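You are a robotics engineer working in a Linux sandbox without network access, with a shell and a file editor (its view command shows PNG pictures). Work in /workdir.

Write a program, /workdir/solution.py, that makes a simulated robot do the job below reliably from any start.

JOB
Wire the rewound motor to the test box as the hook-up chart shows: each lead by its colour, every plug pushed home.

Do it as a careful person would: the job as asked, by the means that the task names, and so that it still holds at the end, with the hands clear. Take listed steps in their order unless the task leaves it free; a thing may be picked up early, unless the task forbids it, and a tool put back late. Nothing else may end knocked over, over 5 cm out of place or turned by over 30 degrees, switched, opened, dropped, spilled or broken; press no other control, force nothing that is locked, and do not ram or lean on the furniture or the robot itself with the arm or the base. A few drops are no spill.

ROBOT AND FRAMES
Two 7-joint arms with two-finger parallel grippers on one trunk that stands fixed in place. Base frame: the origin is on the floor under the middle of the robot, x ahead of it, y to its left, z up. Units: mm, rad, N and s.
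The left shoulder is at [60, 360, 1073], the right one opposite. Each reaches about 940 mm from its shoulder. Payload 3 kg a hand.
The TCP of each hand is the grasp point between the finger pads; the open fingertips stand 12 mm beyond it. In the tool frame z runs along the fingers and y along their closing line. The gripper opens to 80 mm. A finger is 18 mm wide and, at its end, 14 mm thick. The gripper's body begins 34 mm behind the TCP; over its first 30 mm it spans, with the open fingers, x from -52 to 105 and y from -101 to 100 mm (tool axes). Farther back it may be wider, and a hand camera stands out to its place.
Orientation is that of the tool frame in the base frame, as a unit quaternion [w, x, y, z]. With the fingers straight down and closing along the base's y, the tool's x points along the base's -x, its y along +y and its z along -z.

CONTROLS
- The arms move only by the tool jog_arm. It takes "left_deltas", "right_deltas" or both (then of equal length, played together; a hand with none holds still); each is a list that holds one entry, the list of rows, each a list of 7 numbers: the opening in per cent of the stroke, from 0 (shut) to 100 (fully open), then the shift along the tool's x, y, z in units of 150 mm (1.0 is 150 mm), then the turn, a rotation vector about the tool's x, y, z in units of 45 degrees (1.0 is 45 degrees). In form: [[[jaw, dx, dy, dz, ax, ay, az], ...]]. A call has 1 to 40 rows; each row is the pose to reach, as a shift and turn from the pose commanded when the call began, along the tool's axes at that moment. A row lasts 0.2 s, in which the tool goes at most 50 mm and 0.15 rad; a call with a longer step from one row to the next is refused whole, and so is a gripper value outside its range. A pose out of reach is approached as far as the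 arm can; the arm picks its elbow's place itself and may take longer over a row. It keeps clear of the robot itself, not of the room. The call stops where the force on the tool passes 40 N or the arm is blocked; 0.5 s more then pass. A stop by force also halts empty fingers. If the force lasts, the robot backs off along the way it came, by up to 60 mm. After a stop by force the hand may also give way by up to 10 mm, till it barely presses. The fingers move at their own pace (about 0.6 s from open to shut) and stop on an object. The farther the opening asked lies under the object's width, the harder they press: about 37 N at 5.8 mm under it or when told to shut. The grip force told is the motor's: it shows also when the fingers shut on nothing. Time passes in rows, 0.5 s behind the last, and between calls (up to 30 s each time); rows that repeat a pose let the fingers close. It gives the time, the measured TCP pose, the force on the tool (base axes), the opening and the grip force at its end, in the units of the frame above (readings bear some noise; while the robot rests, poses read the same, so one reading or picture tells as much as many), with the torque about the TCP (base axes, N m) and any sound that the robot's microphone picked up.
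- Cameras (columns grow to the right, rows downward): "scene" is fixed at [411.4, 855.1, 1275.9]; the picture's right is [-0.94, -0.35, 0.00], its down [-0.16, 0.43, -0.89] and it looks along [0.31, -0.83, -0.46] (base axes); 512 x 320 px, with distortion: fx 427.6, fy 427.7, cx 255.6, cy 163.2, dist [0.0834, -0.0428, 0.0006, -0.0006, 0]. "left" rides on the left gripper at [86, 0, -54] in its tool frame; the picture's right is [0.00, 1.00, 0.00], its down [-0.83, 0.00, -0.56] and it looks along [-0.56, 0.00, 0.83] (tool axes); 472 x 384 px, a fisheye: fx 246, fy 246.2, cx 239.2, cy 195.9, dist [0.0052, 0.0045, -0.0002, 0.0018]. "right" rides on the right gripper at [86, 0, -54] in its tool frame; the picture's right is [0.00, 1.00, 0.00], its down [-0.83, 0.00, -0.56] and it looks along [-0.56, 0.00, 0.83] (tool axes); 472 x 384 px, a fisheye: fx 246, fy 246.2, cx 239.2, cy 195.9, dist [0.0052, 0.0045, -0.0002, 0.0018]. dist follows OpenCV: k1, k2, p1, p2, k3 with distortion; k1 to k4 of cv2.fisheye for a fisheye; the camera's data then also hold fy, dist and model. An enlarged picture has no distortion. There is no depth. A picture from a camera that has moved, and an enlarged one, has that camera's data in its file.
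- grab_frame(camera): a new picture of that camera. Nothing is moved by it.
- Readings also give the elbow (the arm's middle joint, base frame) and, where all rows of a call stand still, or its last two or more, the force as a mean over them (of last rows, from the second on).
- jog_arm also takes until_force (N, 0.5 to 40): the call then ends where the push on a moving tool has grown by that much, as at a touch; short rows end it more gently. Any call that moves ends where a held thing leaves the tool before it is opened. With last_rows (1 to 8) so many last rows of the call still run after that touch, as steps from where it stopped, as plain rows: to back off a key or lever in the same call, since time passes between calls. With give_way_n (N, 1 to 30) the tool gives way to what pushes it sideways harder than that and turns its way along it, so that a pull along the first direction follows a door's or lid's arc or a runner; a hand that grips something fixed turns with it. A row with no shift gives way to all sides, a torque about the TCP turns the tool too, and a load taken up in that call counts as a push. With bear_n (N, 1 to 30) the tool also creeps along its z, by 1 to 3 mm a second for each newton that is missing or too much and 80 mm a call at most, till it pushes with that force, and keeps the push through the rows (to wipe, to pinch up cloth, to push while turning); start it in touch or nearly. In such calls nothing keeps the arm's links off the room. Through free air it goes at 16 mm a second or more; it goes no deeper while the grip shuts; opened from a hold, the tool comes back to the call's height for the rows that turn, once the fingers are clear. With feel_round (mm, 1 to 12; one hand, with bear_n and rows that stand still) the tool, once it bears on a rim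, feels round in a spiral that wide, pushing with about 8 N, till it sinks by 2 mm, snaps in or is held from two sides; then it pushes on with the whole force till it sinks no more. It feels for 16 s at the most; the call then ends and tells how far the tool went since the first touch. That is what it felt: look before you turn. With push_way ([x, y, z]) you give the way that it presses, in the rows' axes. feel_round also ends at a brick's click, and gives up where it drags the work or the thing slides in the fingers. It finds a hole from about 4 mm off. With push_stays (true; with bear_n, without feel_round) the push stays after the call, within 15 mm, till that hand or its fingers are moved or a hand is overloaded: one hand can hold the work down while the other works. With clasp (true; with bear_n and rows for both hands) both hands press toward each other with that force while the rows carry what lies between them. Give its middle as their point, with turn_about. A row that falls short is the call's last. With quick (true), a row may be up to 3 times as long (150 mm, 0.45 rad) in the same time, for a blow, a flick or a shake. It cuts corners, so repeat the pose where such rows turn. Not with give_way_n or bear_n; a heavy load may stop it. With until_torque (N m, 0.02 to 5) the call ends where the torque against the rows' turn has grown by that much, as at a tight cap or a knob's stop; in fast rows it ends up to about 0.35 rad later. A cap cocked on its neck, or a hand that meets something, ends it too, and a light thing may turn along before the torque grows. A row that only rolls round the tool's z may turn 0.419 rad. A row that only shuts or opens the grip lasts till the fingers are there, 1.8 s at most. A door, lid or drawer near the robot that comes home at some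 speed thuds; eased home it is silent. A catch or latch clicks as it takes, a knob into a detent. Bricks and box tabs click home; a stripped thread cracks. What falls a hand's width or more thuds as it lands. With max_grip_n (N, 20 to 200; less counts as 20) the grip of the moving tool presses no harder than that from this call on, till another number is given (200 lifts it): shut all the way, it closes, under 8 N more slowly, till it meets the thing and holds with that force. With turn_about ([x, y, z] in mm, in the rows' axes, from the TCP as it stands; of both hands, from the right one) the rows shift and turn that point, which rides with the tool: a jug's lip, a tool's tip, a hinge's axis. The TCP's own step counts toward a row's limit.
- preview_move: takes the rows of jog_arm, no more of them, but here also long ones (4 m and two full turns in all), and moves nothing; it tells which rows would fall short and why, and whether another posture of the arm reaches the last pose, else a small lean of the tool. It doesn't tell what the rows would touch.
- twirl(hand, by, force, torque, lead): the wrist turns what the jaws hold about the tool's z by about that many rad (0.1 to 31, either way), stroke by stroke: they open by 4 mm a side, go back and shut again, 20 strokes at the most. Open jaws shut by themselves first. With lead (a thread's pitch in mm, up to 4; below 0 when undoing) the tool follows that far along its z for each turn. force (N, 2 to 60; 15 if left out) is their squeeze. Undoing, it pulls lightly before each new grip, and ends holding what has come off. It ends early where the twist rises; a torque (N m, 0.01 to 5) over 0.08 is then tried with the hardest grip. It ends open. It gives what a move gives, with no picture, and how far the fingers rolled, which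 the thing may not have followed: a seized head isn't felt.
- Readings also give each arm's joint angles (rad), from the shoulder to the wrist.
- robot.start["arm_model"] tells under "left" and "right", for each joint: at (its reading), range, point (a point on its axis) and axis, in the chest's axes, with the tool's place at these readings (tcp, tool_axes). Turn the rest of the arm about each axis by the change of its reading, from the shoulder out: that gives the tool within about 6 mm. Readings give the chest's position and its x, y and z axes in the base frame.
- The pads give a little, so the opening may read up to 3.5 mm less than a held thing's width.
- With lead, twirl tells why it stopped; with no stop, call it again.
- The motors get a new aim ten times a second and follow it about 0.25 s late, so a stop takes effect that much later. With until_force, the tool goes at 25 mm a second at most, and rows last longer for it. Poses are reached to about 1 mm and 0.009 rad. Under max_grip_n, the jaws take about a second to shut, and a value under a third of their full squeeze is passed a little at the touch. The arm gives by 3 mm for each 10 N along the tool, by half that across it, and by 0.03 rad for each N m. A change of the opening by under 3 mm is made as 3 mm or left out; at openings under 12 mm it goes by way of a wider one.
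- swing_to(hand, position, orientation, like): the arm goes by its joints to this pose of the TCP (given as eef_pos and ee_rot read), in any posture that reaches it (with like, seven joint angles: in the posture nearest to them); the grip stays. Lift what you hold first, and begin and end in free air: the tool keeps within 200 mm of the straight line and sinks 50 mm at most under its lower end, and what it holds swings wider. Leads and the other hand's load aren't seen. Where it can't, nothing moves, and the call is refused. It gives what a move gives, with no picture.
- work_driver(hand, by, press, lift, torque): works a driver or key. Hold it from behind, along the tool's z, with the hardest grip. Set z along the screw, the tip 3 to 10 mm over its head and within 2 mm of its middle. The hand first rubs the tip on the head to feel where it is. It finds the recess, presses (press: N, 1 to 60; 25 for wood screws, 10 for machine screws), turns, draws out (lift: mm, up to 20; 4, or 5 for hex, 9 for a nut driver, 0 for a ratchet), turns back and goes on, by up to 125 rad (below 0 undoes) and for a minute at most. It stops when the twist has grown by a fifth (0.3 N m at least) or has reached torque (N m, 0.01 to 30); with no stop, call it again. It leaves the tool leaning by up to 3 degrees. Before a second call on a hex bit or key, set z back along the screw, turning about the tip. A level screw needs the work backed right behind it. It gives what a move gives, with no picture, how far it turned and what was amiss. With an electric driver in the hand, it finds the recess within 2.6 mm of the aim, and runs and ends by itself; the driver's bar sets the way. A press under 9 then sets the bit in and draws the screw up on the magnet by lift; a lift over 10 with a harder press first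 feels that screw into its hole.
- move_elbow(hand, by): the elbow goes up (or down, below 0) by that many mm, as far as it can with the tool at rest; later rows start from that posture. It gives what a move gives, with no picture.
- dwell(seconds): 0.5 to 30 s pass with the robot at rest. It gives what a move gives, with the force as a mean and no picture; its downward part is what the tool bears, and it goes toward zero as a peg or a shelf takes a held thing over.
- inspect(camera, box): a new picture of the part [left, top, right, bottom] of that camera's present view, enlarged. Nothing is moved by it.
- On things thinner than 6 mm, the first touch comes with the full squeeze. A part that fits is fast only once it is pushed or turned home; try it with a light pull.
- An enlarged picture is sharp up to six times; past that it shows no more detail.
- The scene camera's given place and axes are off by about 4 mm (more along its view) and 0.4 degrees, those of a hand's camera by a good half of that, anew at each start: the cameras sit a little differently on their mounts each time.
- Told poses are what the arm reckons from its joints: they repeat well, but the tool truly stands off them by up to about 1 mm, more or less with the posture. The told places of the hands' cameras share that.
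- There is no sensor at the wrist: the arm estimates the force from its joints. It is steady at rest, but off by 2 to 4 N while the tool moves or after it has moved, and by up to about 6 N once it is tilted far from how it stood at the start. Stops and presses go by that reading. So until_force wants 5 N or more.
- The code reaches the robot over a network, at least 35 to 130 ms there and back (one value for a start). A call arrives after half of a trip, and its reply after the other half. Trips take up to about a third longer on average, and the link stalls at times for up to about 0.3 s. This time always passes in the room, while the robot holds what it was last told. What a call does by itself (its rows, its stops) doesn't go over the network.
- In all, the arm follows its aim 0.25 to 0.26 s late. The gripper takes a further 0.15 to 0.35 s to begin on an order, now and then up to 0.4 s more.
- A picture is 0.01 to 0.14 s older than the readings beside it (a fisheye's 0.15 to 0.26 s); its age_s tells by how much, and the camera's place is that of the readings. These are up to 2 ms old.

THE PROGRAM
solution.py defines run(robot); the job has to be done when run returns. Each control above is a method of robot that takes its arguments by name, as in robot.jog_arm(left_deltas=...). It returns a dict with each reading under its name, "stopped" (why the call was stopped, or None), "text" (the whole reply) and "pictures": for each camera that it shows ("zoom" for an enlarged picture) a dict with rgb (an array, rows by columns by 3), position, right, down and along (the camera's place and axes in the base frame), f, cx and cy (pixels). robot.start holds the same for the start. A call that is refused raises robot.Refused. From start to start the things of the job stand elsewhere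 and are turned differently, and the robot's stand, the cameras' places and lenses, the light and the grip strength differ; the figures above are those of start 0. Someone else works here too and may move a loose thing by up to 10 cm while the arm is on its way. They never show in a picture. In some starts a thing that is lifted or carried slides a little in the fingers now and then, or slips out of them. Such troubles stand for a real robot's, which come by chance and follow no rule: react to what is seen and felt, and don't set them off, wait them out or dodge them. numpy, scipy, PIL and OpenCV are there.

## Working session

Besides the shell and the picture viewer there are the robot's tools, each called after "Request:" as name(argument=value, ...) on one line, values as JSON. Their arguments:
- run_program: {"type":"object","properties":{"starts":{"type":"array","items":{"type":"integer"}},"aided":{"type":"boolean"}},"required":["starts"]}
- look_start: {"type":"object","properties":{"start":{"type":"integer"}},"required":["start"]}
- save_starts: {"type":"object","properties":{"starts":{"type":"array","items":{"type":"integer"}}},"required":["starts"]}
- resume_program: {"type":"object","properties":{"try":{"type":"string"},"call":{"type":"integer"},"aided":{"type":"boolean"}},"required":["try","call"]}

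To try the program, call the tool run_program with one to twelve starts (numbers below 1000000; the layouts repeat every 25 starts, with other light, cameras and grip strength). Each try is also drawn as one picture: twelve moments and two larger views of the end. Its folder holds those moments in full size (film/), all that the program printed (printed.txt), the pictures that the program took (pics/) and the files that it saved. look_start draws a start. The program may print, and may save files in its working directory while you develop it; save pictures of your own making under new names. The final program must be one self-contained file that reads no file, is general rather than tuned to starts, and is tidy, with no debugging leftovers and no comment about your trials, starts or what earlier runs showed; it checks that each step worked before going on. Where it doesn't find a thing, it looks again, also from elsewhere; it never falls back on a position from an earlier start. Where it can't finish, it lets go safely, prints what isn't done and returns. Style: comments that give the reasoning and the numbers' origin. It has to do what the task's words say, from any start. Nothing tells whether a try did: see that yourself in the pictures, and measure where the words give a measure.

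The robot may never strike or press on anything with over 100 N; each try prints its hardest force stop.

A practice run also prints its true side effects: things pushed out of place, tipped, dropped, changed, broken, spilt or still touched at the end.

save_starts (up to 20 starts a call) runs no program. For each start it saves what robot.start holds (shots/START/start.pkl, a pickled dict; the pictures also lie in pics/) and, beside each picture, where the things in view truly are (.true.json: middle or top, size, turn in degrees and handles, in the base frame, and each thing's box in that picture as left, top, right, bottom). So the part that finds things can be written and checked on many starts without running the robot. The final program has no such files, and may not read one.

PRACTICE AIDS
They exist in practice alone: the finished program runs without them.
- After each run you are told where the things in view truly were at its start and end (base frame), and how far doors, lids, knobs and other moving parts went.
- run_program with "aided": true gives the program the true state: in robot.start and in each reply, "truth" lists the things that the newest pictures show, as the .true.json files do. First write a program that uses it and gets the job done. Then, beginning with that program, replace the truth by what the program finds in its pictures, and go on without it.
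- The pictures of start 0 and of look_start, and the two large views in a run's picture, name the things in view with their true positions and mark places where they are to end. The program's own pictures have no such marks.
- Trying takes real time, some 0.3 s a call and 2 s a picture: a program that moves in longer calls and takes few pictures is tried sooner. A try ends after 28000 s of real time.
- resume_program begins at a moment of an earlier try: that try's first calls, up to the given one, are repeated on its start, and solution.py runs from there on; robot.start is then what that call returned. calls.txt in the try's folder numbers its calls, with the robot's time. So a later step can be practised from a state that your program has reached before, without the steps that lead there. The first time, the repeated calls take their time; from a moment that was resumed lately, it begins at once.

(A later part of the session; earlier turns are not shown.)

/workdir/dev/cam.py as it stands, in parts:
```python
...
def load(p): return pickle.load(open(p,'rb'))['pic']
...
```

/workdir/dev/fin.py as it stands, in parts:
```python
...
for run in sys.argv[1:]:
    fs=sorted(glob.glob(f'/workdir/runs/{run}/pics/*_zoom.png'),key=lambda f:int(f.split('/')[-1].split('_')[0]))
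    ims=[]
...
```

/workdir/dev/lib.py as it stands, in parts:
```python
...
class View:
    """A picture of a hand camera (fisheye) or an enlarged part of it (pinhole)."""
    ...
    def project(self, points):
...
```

```bash
cd /workdir; cat > solution.py <<'E'
def run(robot):
    print(robot.start["text"][:900]); print(robot.start["stopped"])
E
grep -v DBG dev/src/g_insert.py | cut -c1-150
```

```text
# ---------------------------------------------------------------- from the fingers into a socket

# Where to try (along the view, across it). A pin finds its hole from 0.8 mm off, and the
# pictures leave more doubt along the view.
POKE_STEP = 1.15
POKES = [(POKE_STEP * k, 0) for k in (0, -1, 1, -2, 2, -3, -4, 3)] + [(-0.6, 1), (0.6, -1), (-0.6, -1), (0.6, 1)]
GIVE = 0.62         # mm that the outstretched arm and the pads yield for each newton
# Pushes, as force and sway. Push fits take up to about 25 N, and the pads begin to slide at 28.
PUSHES = [(14, 0), (18, 0), (20, 1), (22, 2), (24, 3), (26, 4), (26, 5), (27, 3), (27, 4)]
SHOULDER_PUSHES = [(16, 2), (20, 4), (24, 4), (27, 3), (30, 3)]
PULLS = [(-12, 0), (-17, 1), (-21, 2), (-25, 3), (-28, 4)]


class Plugging:
    """A hand that holds a plug, and the socket that the plug belongs in."""

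    def __init__(self, hand, row, col, lean, tip, axis):
        self.hand, self.bench = hand, hand.bench
        self.row, self.col, self.socket = row, col, hand.bench.socket(row, col)
        self.lean, self.side = lean, np.cross(Z, lean)
        # Pushed up, the arm yields outward too, by a fifth as much, and would tilt the plug; each push leans against that.
        self.way = 0.2 * unit(level(hand.kin.shoulder - self.socket)) - Z
        self.tip, self.axis = tip, axis         # of the plug, in the tool frame
        self.hole, self.rest_force = self.socket, hand.force
        self.last_pose, self.home = None, False
        self.crossed = False                    # whether a cable was seen across the socket

    def pin(self):
        return self.hand.p + self.hand.R @ self.tip

    def depth(self):
        return self.hole[2] - self.pin()[2]

    def attitude(self):
        """The tool frame for the way in. Two degrees off upright, the leaning grip's camera clears the test box."""
        return turn(self.side, -2 * (self.row == MOTOR)) @ upright(self.axis, self.lean)


    def free_height(self, start, end, R):
        """The lowest height, from that of `end` up, at which the pin can go level from `start` to `end`."""
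        way = end + np.linspace(0, 1, 12)[:, None] * level(start - end)
        for rise in (0, 8, 16, 30, 45, 60):
            if all(fits(self.bench, at - R @ self.tip, R, 12, 3) and self.bench.clearance(at) > 6 for at in way + rise * Z):
                break
        return end[2] + rise

    def glide(self, target, R, hold=0):
        """Takes the pin's tip level to a place, over whatever stands between."""
        hand = self.hand
        start = hand.aim + hand.aim_R @ self.tip
        z = self.free_height(start, target, R)
        for at in (level(start) + max(z, start[2]) * Z, level(target) + z * Z, target):
            p = at - R @ self.tip
            if norm(p - hand.aim) > 0.1 and not hand.line(p, R, hold=hold * (norm(at - target) < 0.1)):
                raise Trouble("the hand was stopped on its way to the socket")

    def glimpse(self):
        if not on_body(self.hand):
            raise Trouble("the plug has slipped in the fingers")
        return self.hand.look(box_round(np.array([self.tip + 8 * self.axis, self.tip - 60 * self.axis]), 12))

    def see_plug(self, tilt):
        """Measures how the plug sits in the fingers, against three backgrounds; it may have turned by about `tilt`."""
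        start, R = self.pin(), self.attitude()
        views = [self.glimpse()]
        for back, way in ((7, 1), (14, -1)):
            self.glide(start + back * self.lean + 5 * way * self.side, turn(Z, 5 * way) @ R)
            views.append(self.glimpse())
        # The camera sits about 2.5 mm off on its mount, and lengthwise the pick adds as much.
        self.tip, self.axis = measure_held(views, self.tip, self.axis, (3.5, 1.2, 2.5, tilt, 1.0))
        if self.attitude()[2, 2] > 0.12:        # with the fingers pointing up by 7 degrees, the wrist nears the table
            raise Trouble("the plug sits too far aslant in the fingers")

    def see_hole(self, R):
        """The socket as the camera that sees the plug sees it, so that the camera's own errors cancel.

        Gives its middle and the camera's place.
        """
        # Under a square grip the plug itself hides the hole from lower down.
        over = self.socket + (14 if self.row == MOTOR else 28) * Z
        looks = []
        for aside, up in ((0, 0), (14, 6), (-14, 6), (0, 24)):      # a cable may hang in the way
            self.glide(over + aside * self.side + up * Z, R, hold=2)
            view = self.hand.zoom(self.socket, 39)
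            looks.append((*measure_socket(view, self.socket), view.eye))
            if looks[-1][1] > 0.5:
                break
        hole, clear, eye = max(looks, key=lambda look: look[1])
        self.crossed = len(looks) > 1
        if clear < 0.36:
            raise Trouble("something covers the socket")
        return hole, eye

    def locate_hole(self, side):
        """Finds the hole by sight, and the box's top by a touch on the given side of it."""
        hand, R = self.hand, self.attitude()
        hole, eye = self.see_hole(R)
        self.rest_force = hand.force
        # The picture gives the direction to the hole well, but not its distance. The pin, set
        # on the collar beside the hole, gives the height at which that direction meets the box.
        beside = level(hole + 4.5 * side * self.side) - R @ self.tip
        if not hand.line(beside + (hole[2] + 8) * Z, step=6):
            raise Trouble("the hand met something over the socket")
        if hand.line(beside + (hole[2] - 20) * Z, step=1, until_force=6):
            raise Trouble("the pin did not meet the box")
        # The touch may have pushed the plug back between the pads.
        self.tip, self.axis = measure_held([self.glimpse()], self.tip, self.axis, (2.0, 0.4, 0.5, 0.6, 0.5))
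        ray, rise = hole - eye, self.pin()[2] - hole[2]
        shift = level(ray) * rise / ray[2]
        # The collar's size in the picture tells its distance to 3 mm as well. The leaning
        # grip's flat view triples any error of the touch, so there the two are blended.
        self.hole = hole + rise * Z + unit(shift) * min(norm(shift), 3) * (0.7 if self.row == MOTOR else 1)
        has_room = fits(self.bench, hand.p - 4 * Z, hand.R, 12, 0)
        hand.line(level(hand.aim) + (hand.p[2] + 4) * Z, R)
        if not has_room:
            raise Trouble("the plug has shifted so far in the fingers that the hand would meet a box")

    def find_hole(self):
        """Pokes till the pin sinks in; gives how far off that was along the view, or None.

        In a miss the arm yields the last 5.5 mm of the stroke, which is a push of 9 N.
        """
        hand, R = self.hand, self.attitude()
        top = 0
        for deep, side in POKES:
            spot = self.hole + deep * self.lean + side * self.side - R @ self.tip
            stroke = [hand.aim - (spot[2] + 4 - hand.aim[2]) * self.way]
            stroke += [spot + down * self.way for down in (-4, -3, -2, -1, 0, 1, 2.5, 4, 5.5)]
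            hand.rows([(p, R) for p in stroke], pressing=True)
            if hand.stopped:
                raise Trouble("the hand met something beside the socket")
            # Each miss may shift the plug a little in the pads, so a hit is told from the miss before.
            if self.depth() > top + 2.0:
                return deep
            top = np.clip(self.depth(), 0, top + 0.4)
        return None

    def sink(self, off):
        """Slides the pin in as far as it goes freely, 10 mm, and turns the hand up round the plug to make room.

        In the leaning grip the camera would meet the test box. In the square one the palm would, if the plug has slid back;
        or the counterweight, 80 mm behind the TCP, would meet the table if the fingers point upward.
        """
        hand = self.hand
        if self.row == MOTOR:
            angle = max(np.degrees(np.arccos(-hand.aim_R[2, 2])) - STEEP_ANGLE, 0)
        else:
            angle = 12 * (hand.p[2] + self.depth() - PIN - self.socket[2] < max(21, 18 + 80 * hand.aim_R[2, 2]))
        pivot = (self.tip - 36 * self.axis) * (1, 0, 1)       # the middle of the pads' hold
        pads = hand.p + hand.R @ pivot
        stem = self.pin() - pads
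        # A hole that was found more than one poke off tells of a tilted plug; the hand goes back to right it.
        back = (np.clip(off, -POKE_STEP, POKE_STEP) - off) * self.lean
        steps = [(turn(self.side, -part * angle), min(3 * part, 1) * back - down * Z)
                 for part, down in ((0.05, 1.5), (0.1, 3), (0.2, 4.5), (0.45, 4.5), (0.7, 4.5), (1, 4.5))]
        hand.rows([(pads + T @ (hand.aim - pads) + shift, T @ hand.aim_R) for T, shift in steps], pressing=True)
        # The hole has kept the plug upright.
        self.tip, self.axis = pivot + stem @ hand.R, unit(-Z @ hand.R * (1, 0, 1))

    def press(self, stages, sound="snap"):
        """Pushes with each (force, sway) in turn; below 0 the force pulls.

        Gives how far the plug went in the two pushes up to the sound, or None if it was not heard.
        The snap comes 3 mm before the end, so the pushes go on while the plug does.
        """
        hand, since = self.hand, len(self.hand.heard)
        depths, leap = [self.depth()] * 2, None
        for force, sway in stages:
            move = GIVE * (force - (hand.force - self.rest_force)[2]) * self.way
            places = [hand.aim + move * s for s in np.linspace(0.2, 1, 5)]
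            # A pin that stands a little aslant jams. Swayed to and fro it passes through upright, and goes on.
            places += [places[-1] + sway * (np.sin(a) * self.lean + 0.3 * np.sin(2 * a) * self.side)
                       for a in np.linspace(0, 2 * np.pi, 17)[1:] if sway]
            hand.rows([(p, hand.aim_R) for p in places], pressing=True)
            depths.append(self.depth())
            # A pin that is not 6 mm in after a hard, swayed push stands beside the hole; more would tip the plug over.
            # Past the pin's length it is the pads that slide, and the hand would come down on the bench.
            least, most = 6 if force > 21 else -4, PIN + 0.5
            at_end = leap is not None and depths[-1] < depths[-2] + 0.5
            if leap is None and sound in hand.heard[since:]:
                leap, most = depths[-1] - depths[-3], PIN + 3
            if at_end or hand.stopped or not least < depths[-1] < most:
                break
        return leap

    def pull(self):
        """Pulls the plug out of its catch; tells if it came."""
        hand, heard = self.hand, self.hand.heard
        popped = self.press(PULLS, "pop") is not None
        hand.heard = heard          # that pop was meant
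        return on_body(hand) and (popped or self.depth() < 2)

    def sweep(self, way):
        """Strokes a cable off the socket with the pin; as far as there is room, for it springs most of the way back."""
        hand, R = self.hand, self.attitude()
        ends = []
        for length in (-12, 50):
            pins = self.hole + 2 * Z + np.linspace(0, length, 13)[:, None] * way
            free = [fits(self.bench, pin - R @ self.tip, R, 12, 1) and self.bench.to_seated(pin) > 10 for pin in pins[1:]]
            ends.append(pins[np.cumprod(free).sum()] - R @ self.tip)
        hand.line(ends[0] + 14 * Z, R)
        for end in ends:
            hand.line(end, step=4, until_force=10)
        hand.line(hand.aim + 18 * Z)
        self.glide(self.hole + 20 * Z, R)

    def let_go(self):
        """Takes the push off first, so that the arm does not spring on as the fingers open."""
        self.hand.line(self.hand.p, step=5, hold=1, pressing=True)
        self.hand.grip(20)

    def back_off(self):
        self.let_go()
        self.hand.line(self.hand.aim - 45 * self.hand.aim_R[:, 2], step=5, until_force=12)

    def press_on_shoulder(self):
        """For a fit that is tighter than the pads hold: they take the tail and bear on the body. Tells if it snapped."""
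        hand = self.hand
        self.let_go()
        R = hand.aim_R
        # The pads' lowest edge is set just over the body's rear face.
        low = np.array([9.0, 0, FINGERTIP]) if self.row == MOTOR else np.array([-9.0, 0, self.tip[2]])
        stem = level(hand.p + hand.R @ (self.tip * (1, 0, 1))) + self.hole[2] * Z
        hand.line(stem + (BODY_END + 1) * Z - R @ low, hold=1)
        hand.grip(7)
        if hand.line(hand.aim - (PIN + 4) * Z, step=1, until_force=6):
            return False
        hand.grip(0)
        self.tip = low + (-BODY_END * Z) @ R
        return self.press(SHOULDER_PUSHES) is not None

    def lift_out(self):
        hand = self.hand
        hand.line(level(hand.p) + (hand.p[2] + self.depth() + 16) * Z, step=2.5, pressing=True)
        self.bench.plugged[self.row, self.col] = not on_body(hand)

    def push_in(self):
        """Seeks the hole and pushes. Gives the plug's leap at the snap, or None if the pads slid before it came."""
        hand = self.hand
        # A tilt toward the camera hardly shows, so a large one is believed only once the hole has been missed.
        # The second plug's tail is often held up a little by its arching cable.
        for side, tilt in ((1, 1.5 if self.row == MOTOR else 2.8), (-1, 6)):
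            self.see_plug(tilt)
            self.locate_hole(side)
            off = self.find_hole()
            if off is not None:
                self.sink(off)
                leap = self.press(PUSHES)
                self.last_pose = hand.p + (self.depth() - PIN) * Z, hand.aim_R, self.tip, self.axis
                self.bench.plugged[self.row, self.col] = True
                if leap is not None or (self.depth() > PIN and not hand.stopped):
                    return leap
            self.lift_out()
        raise Trouble("the plug did not go into its socket")

    def run(self, attempt):
        """From near the socket into it; tells if the plug was left in.

        A free plug leaps its last 4 mm. One that stalls, or creeps through the snap, may have a cable under its rim.
        That is stroked aside, each time another way. Only after some attempts is the fit itself taken to be so tight.
        """
        leap, fussy = self.push_in(), attempt < 7
        if (attempt % 4 if leap is None else fussy and leap < 2.9 + self.crossed) and self.pull():
            self.lift_out()
            outward = Y * np.sign(2.5 - self.col)
            self.sweep(unit((outward, outward - X, X, -outward, -X)[(attempt - 1) % 5]))
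            return False
        self.home = leap is not None or (self.press_on_shoulder() and not (fussy and self.depth() < PIN - 0.6))
        self.back_off()
        if not self.home:
            raise Trouble("the plug did not snap home")
        return True

    def undo(self):
        """Takes the plug in the socket as it was last held, and pulls it out."""
        hand = self.hand
        p, R, self.tip, self.axis = self.last_pose
        hand.rise(self.bench.table + TAUT_HEIGHT)
        hand.grip(0)        # open fingers would come down astride a cable
        hand.travel(p - 45 * R[:, 2], R, LOOP_HEIGHT)
        hand.grip(20)
        hand.line(p + 2 * R[:, 2], step=4, until_force=10)
        self.rest_force = hand.force
        hand.grip(0)
        self.tip = (self.hole - PIN * Z - hand.p) @ hand.R
        if not (on_body(hand) and self.pull()):
            self.back_off()
            raise Trouble("the plug would not come out again")
        self.bench.plugged[self.row, self.col] = self.home = False
```

Request:
resume_program(try="072_start13", call=351)

```text
start 13: the program ran to its end; ended at 693 s after 0 calls; force stops 1, the hardest at 46 N; side effects: test white lead a is still touched; test yellow lead is still touched; picture: runs/073_start13/film.png
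truly, at the start (base frame, mm): red test lead middle [583.0, 354.0, 722.0]; red plug middle [549.0, 254.0, 726.0], turned -1.0 degrees; red plug middle [593.0, 249.0, 726.0], turned 161.0 degrees; blue test lead middle [597.0, -288.0, 724.0]; blue plug middle [551.0, -187.0, 726.0], turned 15.0 degrees; blue plug middle [597.0, -188.0, 726.0], turned -166.0 degrees; yellow test lead middle [695.0, 356.0, 722.0]; yellow plug middle [654.0, 259.0, 726.0], turned -7.0 degrees; yellow plug middle [697.0, 251.0, 726.0], turned 161.0 degrees; black test lead middle [662.0, -286.0, 723.0]; black plug middle [648.0, -187.0, 726.0], turned 176.0 degrees; black plug middle [690.0, -180.0, 726.0], turned 173.0 degrees; green test lead middle [832.0, 403.0, 722.0]; green plug middle [768.0, 319.0, 726.0], turned -20.0 degrees; green plug middle [808.0, 300.0, 726.0], turned 148.0 degrees; white test lead middle [820.0, -293.0, 723.0]
truly, at the end (base frame, mm): red test lead middle [789.0, 160.0, 757.0]; red plug middle [762.0, 110.0, 772.0], turned 152.0 degrees; red plug middle [690.0, 265.0, 726.0], turned -140.0 degrees; blue test lead middle [681.0, -227.0, 722.0]; blue plug middle [571.0, -196.0, 726.0], turned -122.0 degrees; blue plug middle [607.0, -164.0, 726.0], turned -120.0 degrees; yellow test lead middle [710.0, 48.0, 859.0]; yellow plug middle [762.0, 30.0, 772.0], turned 157.0 degrees; yellow plug middle [647.0, 70.0, 772.0], turned 0.0 degrees; black test lead middle [746.0, 24.0, 793.0]; black plug middle [647.0, 30.0, 772.0], turned 46.0 degrees; black plug middle [762.0, 70.0, 772.0], turned 10.0 degrees; green test lead middle [832.0, 403.0, 722.0]; green plug middle [768.0, 319.0, 726.0], turned -20.0 degrees; green plug middle [808.0, 300.0, 726.0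], turned 148.0 degrees; white test lead middle [733.0, -113.0, 766.0]
time_s: 692.7
left_eef_pos: [479.8, 479.9, 999.0]
left_ee_rot: [0.0, -0.002, 1.0, -0.001]
left_force: [-0.4, 0.6, -1.2]
left_mean force: [-0.44, 0.65, -1.22]
left_wrist_torque: [0.2, 0.08, 0.02]
left_grip_width: 80.0
left_gripper_force: 0.0
left_joint angles: [-0.314, -0.232, 0.037, 2.531, 0.014, 0.843, -0.284]
left_elbow: [67.8, 359.0, 1399.0]
right_eef_pos: [761.9, -10.3, 806.8]
right_ee_rot: [0.292, -0.165, 0.941, 0.046]
right_force: [-3.8, -2.2, 3.7]
right_mean force: [-3.85, -2.13, 3.81]
right_wrist_torque: [-0.14, 0.13, 0.02]
right_grip_width: 6.0
right_gripper_force: 33.6
right_joint angles: [0.644, 0.958, -0.185, 1.569, 0.223, 0.037, 0.014]
right_elbow: [313.1, -189.1, 1188.0]
right joints allow a turn about the tool's z of: [2.618, -4.712]
chest position: [-0.1, -0.0, 1072.9]
chest axes: [[1.0, 0.0, 0.0002], [0.0, 1.0, 0.0001], [-0.0002, -0.0001, 1.0]]
stops so far: 1, the harde
None
```

```bash
cd /workdir; sed -n 338,347p runs/072_start13/calls.txt; cat > solution.py <<'E'
def run(robot):
    print("\n".join(l for l in robot.start["text"].split("\n") if not l.startswith(("left","chest")))); print(robot.start["stopped"])
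    robot.grab_frame(camera="right"); robot.grab_frame(camera="scene")
E
```

```text
338 655.5 s jog_arm
339 657.1 s jog_arm
340 658.3 s jog_arm
341 659.7 s jog_arm
342 661.0 s jog_arm
343 662.4 s jog_arm
344 666.8 s jog_arm
345 667.6 s jog_arm
346 672.5 s jog_arm
347 677.3 s jog_arm
```

Request:
resume_program(try="072_start13", call=340)

```text
start 13: the program ran to its end; ended at 659 s after 2 calls; force stops 0; side effects: test white lead a is still touched; test yellow lead is still touched; picture: runs/074_start13/film.png
truly, at the start (base frame, mm): red test lead middle [583.0, 354.0, 722.0]; red plug middle [549.0, 254.0, 726.0], turned -1.0 degrees; red plug middle [593.0, 249.0, 726.0], turned 161.0 degrees; blue test lead middle [597.0, -288.0, 724.0]; blue plug middle [551.0, -187.0, 726.0], turned 15.0 degrees; blue plug middle [597.0, -188.0, 726.0], turned -166.0 degrees; yellow test lead middle [695.0, 356.0, 722.0]; yellow plug middle [654.0, 259.0, 726.0], turned -7.0 degrees; yellow plug middle [697.0, 251.0, 726.0], turned 161.0 degrees; black test lead middle [662.0, -286.0, 723.0]; black plug middle [648.0, -187.0, 726.0], turned 176.0 degrees; black plug middle [690.0, -180.0, 726.0], turned 173.0 degrees; green test lead middle [832.0, 403.0, 722.0]; green plug middle [768.0, 319.0, 726.0], turned -20.0 degrees; green plug middle [808.0, 300.0, 726.0], turned 148.0 degrees; white test lead middle [820.0, -293.0, 723.0]
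truly, at the end (base frame, mm): red test lead middle [789.0, 160.0, 757.0]; red plug middle [762.0, 110.0, 772.0], turned 152.0 degrees; red plug middle [690.0, 265.0, 726.0], turned -140.0 degrees; blue test lead middle [681.0, -226.0, 722.0]; blue plug middle [571.0, -196.0, 726.0], turned -120.0 degrees; blue plug middle [607.0, -164.0, 726.0], turned -120.0 degrees; yellow test lead middle [709.0, 45.0, 858.0]; yellow plug middle [762.0, 30.0, 772.0], turned 156.0 degrees; yellow plug middle [647.0, 70.0, 772.0], turned 0.0 degrees; black test lead middle [746.0, 24.0, 793.0]; black plug middle [647.0, 30.0, 772.0], turned 46.0 degrees; black plug middle [762.0, 70.0, 772.0], turned 10.0 degrees; green test lead middle [832.0, 403.0, 722.0]; green plug middle [768.0, 319.0, 726.0], turned -20.0 degrees; green plug middle [808.0, 300.0, 726.0], turned 148.0 degrees; white test lead middle [733.0, -120.0, 767.0]
time_s: 658.3
right_eef_pos: [753.8, -12.8, 789.5]
right_ee_rot: [0.282, -0.166, 0.944, 0.043]
right_force: [-0.3, 1.1, -0.6]
right_wrist_torque: [0.03, 0.01, 0.05]
right_grip_width: 11.2
right_gripper_force: 32.7
right_joint angles: [0.644, 0.974, -0.18, 1.58, 0.237, 0.035, 0.003]
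right_elbow: [314.0, -187.1, 1183.1]
right joints allow a turn about the tool's z of: [2.618, -4.712]
None
```

```bash
cd /workdir; cat > solution.py <<'E'
def run(robot):
    print("\n".join(l for l in robot.start["text"].split("\n") if not l.startswith(("left","chest","truth")))[:1200]); print(robot.start["stopped"])
    for cam in ("right","scene"):
        r=robot.grab_frame(camera=cam)
        print([t for t in r.get("truth",[]) if "white" in str(t)])
E
```

```text
(no output)
```

Request:
resume_program(try="072_start13", call=350, aided=true)

```text
start 13: the program ran to its end; ended at 692 s after 2 calls; force stops 1, the hardest at 46 N; side effects: test white lead a is still touched; test yellow lead is still touched; picture: runs/075_start13/film.png
truly, at the start (base frame, mm): red test lead middle [583.0, 354.0, 722.0]; red plug middle [549.0, 254.0, 726.0], turned -1.0 degrees; red plug middle [593.0, 249.0, 726.0], turned 161.0 degrees; blue test lead middle [597.0, -288.0, 724.0]; blue plug middle [551.0, -187.0, 726.0], turned 15.0 degrees; blue plug middle [597.0, -188.0, 726.0], turned -166.0 degrees; yellow test lead middle [695.0, 356.0, 722.0]; yellow plug middle [654.0, 259.0, 726.0], turned -7.0 degrees; yellow plug middle [697.0, 251.0, 726.0], turned 161.0 degrees; black test lead middle [662.0, -286.0, 723.0]; black plug middle [648.0, -187.0, 726.0], turned 176.0 degrees; black plug middle [690.0, -180.0, 726.0], turned 173.0 degrees; green test lead middle [832.0, 403.0, 722.0]; green plug middle [768.0, 319.0, 726.0], turned -20.0 degrees; green plug middle [808.0, 300.0, 726.0], turned 148.0 degrees; white test lead middle [820.0, -293.0, 723.0]
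truly, at the end (base frame, mm): red test lead middle [789.0, 160.0, 757.0]; red plug middle [762.0, 110.0, 772.0], turned 152.0 degrees; red plug middle [690.0, 265.0, 726.0], turned -140.0 degrees; blue test lead middle [681.0, -227.0, 722.0]; blue plug middle [571.0, -196.0, 726.0], turned -122.0 degrees; blue plug middle [607.0, -164.0, 726.0], turned -120.0 degrees; yellow test lead middle [710.0, 48.0, 859.0]; yellow plug middle [762.0, 30.0, 772.0], turned 157.0 degrees; yellow plug middle [647.0, 70.0, 772.0], turned 0.0 degrees; black test lead middle [746.0, 24.0, 793.0]; black plug middle [647.0, 30.0, 772.0], turned 46.0 degrees; black plug middle [762.0, 70.0, 772.0], turned 10.0 degrees; green test lead middle [832.0, 403.0, 722.0]; green plug middle [768.0, 319.0, 726.0], turned -20.0 degrees; green plug middle [808.0, 300.0, 726.0], turned 148.0 degrees; white test lead middle [733.0, -113.0, 766.0]
time_s: 691.7
right_eef_pos: [761.7, -10.3, 806.7]
right_ee_rot: [0.292, -0.165, 0.941, 0.046]
right_force: [-3.3, -1.7, 3.2]
right_wrist_torque: [-0.13, 0.12, 0.01]
right_grip_width: 6.0
right_gripper_force: 32.7
right_joint angles: [0.644, 0.958, -0.183, 1.569, 0.223, 0.037, 0.014]
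right_elbow: [313.0, -189.1, 1188.1]
right joints allow a turn about the tool's z of: [2.618, -4.712]
heard: snap
stops so far: 1, the hardest at 46 N
stopped in row 21 (right hand): the force on the tool passed its limit at 46 N (the readings are from after the stop); the commanded pose is now the measured one
stopped in row 21 (right hand): the force on the tool passed its limit at 46 N (the readings are from after the stop); the commanded pose is now the measured one
[{'name': 'white test lead', 'centre': [733.0, -113.0, 766.0], 'corners': [[695.0, -251.0, 733.0], [695.0, -251.0, 733.0], [779.0, -17.0, 818.0], [764.0, -9.0, 808.0]], 'top_z': 820.0}]
[{'name': 'white test lead', 'centre': [733.0, -113.0, 766.0], 'corners': [[695.0, -251.0, 733.0], [695.0, -251.0, 733.0], [779.0, -17.0, 818.0], [764.0, -9.0, 808.0]], 'top_z': 820.0}]
```

```bash
cd /workdir/dev; cp solution_v12_final.py ../solution.py; grep -n "^PIN\|^BODY\|BODY_END *=\|^FINGERTIP\|RADIUS *=" src/*.py | cut -c1-170; cat dv.py | head -50; grep -n "class View" -A50 src/a_geo.py | cut -c1-140
```

```text
src/a_geo.py:71:FINGERTIP = 12.5
src/c_bench.py:6:SOCKET_RADIUS = 7.0                 # the dark collar round each hole
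src/d_plugs.py:7:PIN, BODY_END, TAIL_END = 16.0, 46.0, 56.0
src/d_plugs.py:8:BODY_MIDDLE, BODY_RADIUS = 31.0, 6.0
from lib import *
import glob
def rd(run):
    return sorted(glob.glob(f'/workdir/runs/{run}*'))
def V(d,n):
    if not d.startswith('/'): d=rd(d)[0]
    o=pickle.load(open(f'{d}/v{n:03d}.pkl','rb')); v=View(o['pic'],o['p'],o['R'],o['width']); v.side=o['side']; bb=o.get('bench')
    if bb: v.bench=Bench(bb[0],np.degrees(np.arctan2(bb[1][1,0],bb[1][0,0]))); v.bench.plugged=bb[2]
    v.name=f'v{n:03d}'; return v
def top(im): return np.ascontiguousarray(im[::-1,::-1])
def sheet(ims,cols,scale=1,path='/workdir/dev/m1.png'):
    ims=[np.clip(i*255,0,255).astype(np.uint8) if i.dtype!=np.uint8 else i for i in ims]
    ims=[np.dstack([i]*3) if i.ndim==2 else i for i in ims]
    ims=[cv2.resize(i,None,fx=scale,fy=scale,interpolation=cv2.INTER_AREA) for i in ims]
    h=max(i.shape[0] for i in ims)+2; w=max(i.shape[1] for i in ims)+2; rows=(len(ims)+cols-1)//cols
    out=np.zeros((rows*h,cols*w,3),np.uint8)
    for k,i in enumerate(ims): out[k//cols*h:k//cols*h+i.shape[0],k%cols*w:k%cols*w+i.shape[1]]=i
    cv2.imwrite(path,out[...,::-1])
import json
def truth(layout):
    seen={}
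    for f in glob.glob(f'/workdir/shots/{layout}/pics/*.true.json'):
        for t in json.load(open(f))['things']:
            if t['name'].endswith('plug'): seen[tuple(t['centre'])]=t['name'].split()[0]
    return [(c,np.array(p)) for p,c in seen.items()]
def draw_held(v,tip,axis,scale=2):
    eye=(v.eye-v.p)@v.R; toward=unit((eye-tip)-axis*((eye-tip)@axis)); w=np.cross(axis,toward)
    im=cv2.resize(v.rgb,None,fx=scale,fy=scale,interpolation=cv2.INTER_CUBIC)
    im=(255*(im/255.)**0.7).astype(np.uint8)
    for part,c in zip(outline((tip-eye)@axis,(eye-tip)@toward),((255,0,0),(0,255,0))):
        P=tip-part[:,:1]*axis+part[:,1:2]*w+part[:,2:3]*toward
        for u in (v.project(v.p+P@v.R.T)+0.5)*scale-0.5: cv2.circle(im,(int(round(u[0])),int(round(u[1]))),1,c,-1)
    return im
108:class View:
109-    """A picture of a hand camera (fisheye) or an enlarged part of it (pinhole)."""
110-
111-    def __init__(self, pic, p, R, width):
112-        self.p, self.R, self.width = p, R, width        # how its hand stood
113-        self.pic = pic  #DBG
114-        self.rgb = np.ascontiguousarray(pic["rgb"])
115-        self.eye = np.array(pic["position"], float)
116-        # The axes are told with few digits; the nearest true rotation is better than they are.
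117-        u, _, vt = np.linalg.svd(np.array([pic["right"], pic["down"], pic["along"]], float))
118-        self.axes = u @ vt
119-        self.focal = np.array([pic["f"], pic.get("fy", pic["f"])])
120-        self.centre = np.array([pic["cx"], pic["cy"]])
121-        self.fisheye = pic["dist"] if pic.get("model") == "fisheye" else None
122-        self.tones, self.maps, self.bench = None, {}, None
123-
124-    def project(self, points):
125-        c = (np.asarray(points, float) - self.eye) @ self.axes.T
126-        if self.fisheye is None:
127-            scale = 1 / np.maximum(c[..., 2], 1e-3)
128-        else:
129-            r = norm(c[..., :2]) + 1e-9
130-            t = np.arctan2(r, c[..., 2])
131-            scale = t * np.polyval([*self.fisheye[::-1], 1], t * t) / r
132-        return c[..., :2] * scale[..., None] * self.focal + self.centre
133-
134-    def ray(self, pixel):
135-        a = (np.asarray(pixel, float) - self.centre) / self.focal
136-        if self.fisheye is None:
137-            return unit(np.concatenate([a, np.ones_like(a[..., :1])], -1)) @ self.axes
138-        t = r = norm(a)[..., None] + 1e-9
139-        for _ in range(5):
140-            t = r / np.polyval([*self.fisheye[::-1], 1], t * t)
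141-        return np.concatenate([np.sin(t) * a / r, np.cos(t)], -1) @ self.axes
142-
143-    def on_plane(self, pixel, z):
144-        d = self.ray(pixel)
145-        return self.eye + d * (z - self.eye[2]) / np.minimum(d[..., 2:], -1e-3)
146-
147-    def sample(self, image, points):
148-        """Values of an image of this view at points in space; 0 outside it."""
149-        return sample(image, self.project(points))
150-
151-    def colours(self):
152-        """Log brightness and chroma (log red/green, log blue/green), freed of exposure and colour cast."""
153-        if self.tones is None:
154-            c = np.log(cv2.GaussianBlur(self.rgb.astype(np.float32), (0, 0), 0.7) + 8)      # 8 tames the grain in the dark
155-            light, chroma = c.mean(-1), c[..., [0, 2]] - c[..., [1]]
156-            # The bench's wood fills most of a picture that looks down, and serves as the reference;
157-            # the beige floor, which shows in front of the bench, is left out.
158-            pixels = np.stack(np.meshgrid(*(np.arange(0, n, 4) for n in light.shape[::-1])), -1)
```

```bash
cd /workdir/dev; cat > rect.py <<'E'
from lib import *
import sys,glob,json
rows=[]
for a in sys.argv[1:]:
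    run,x,y=a.split(','); x=float(x);y=float(y)      # y: first test socket
    fs=sorted(glob.glob(f'/workdir/runs/{run}/pics/*_zoom.png'),key=lambda f:int(f.split('/')[-1].split('_')[0]))
    ims=[]
    for f in (fs[-2],fs[-1]):
      pic=json.load(open(f[:-3]+'json')); pic['rgb']=cv2.imread(f); v=View(pic,None,None,0)
      for X_ in (x,x+115):
        ys,zs=np.meshgrid(np.arange(y-100,y-220,-1/3),np.arange(812,745,-1/3))
        uv=v.project(np.stack([ys*0+X_,ys,zs],-1)).astype(np.float32)
        im=cv2.remap(v.rgb,uv[...,0],uv[...,1],cv2.INTER_CUBIC)
        for z in (760,790): im[int((812-z)*3),::6]=(255,0,255)
        im[:,-2:]=0
        ims.append(im)
    r=np.hstack(ims); cv2.putText(r,run[4:],(5,18),0,0.6,(255,0,255),2); rows.append(r)
cv2.imwrite('m1.png',np.vstack(rows))
E
python3 rect.py 072_start12,647,50 072_start13,647,150 072_start14,697,-50 072_start15,647,50 072_start16,647,50
```

```text
(no output)
```

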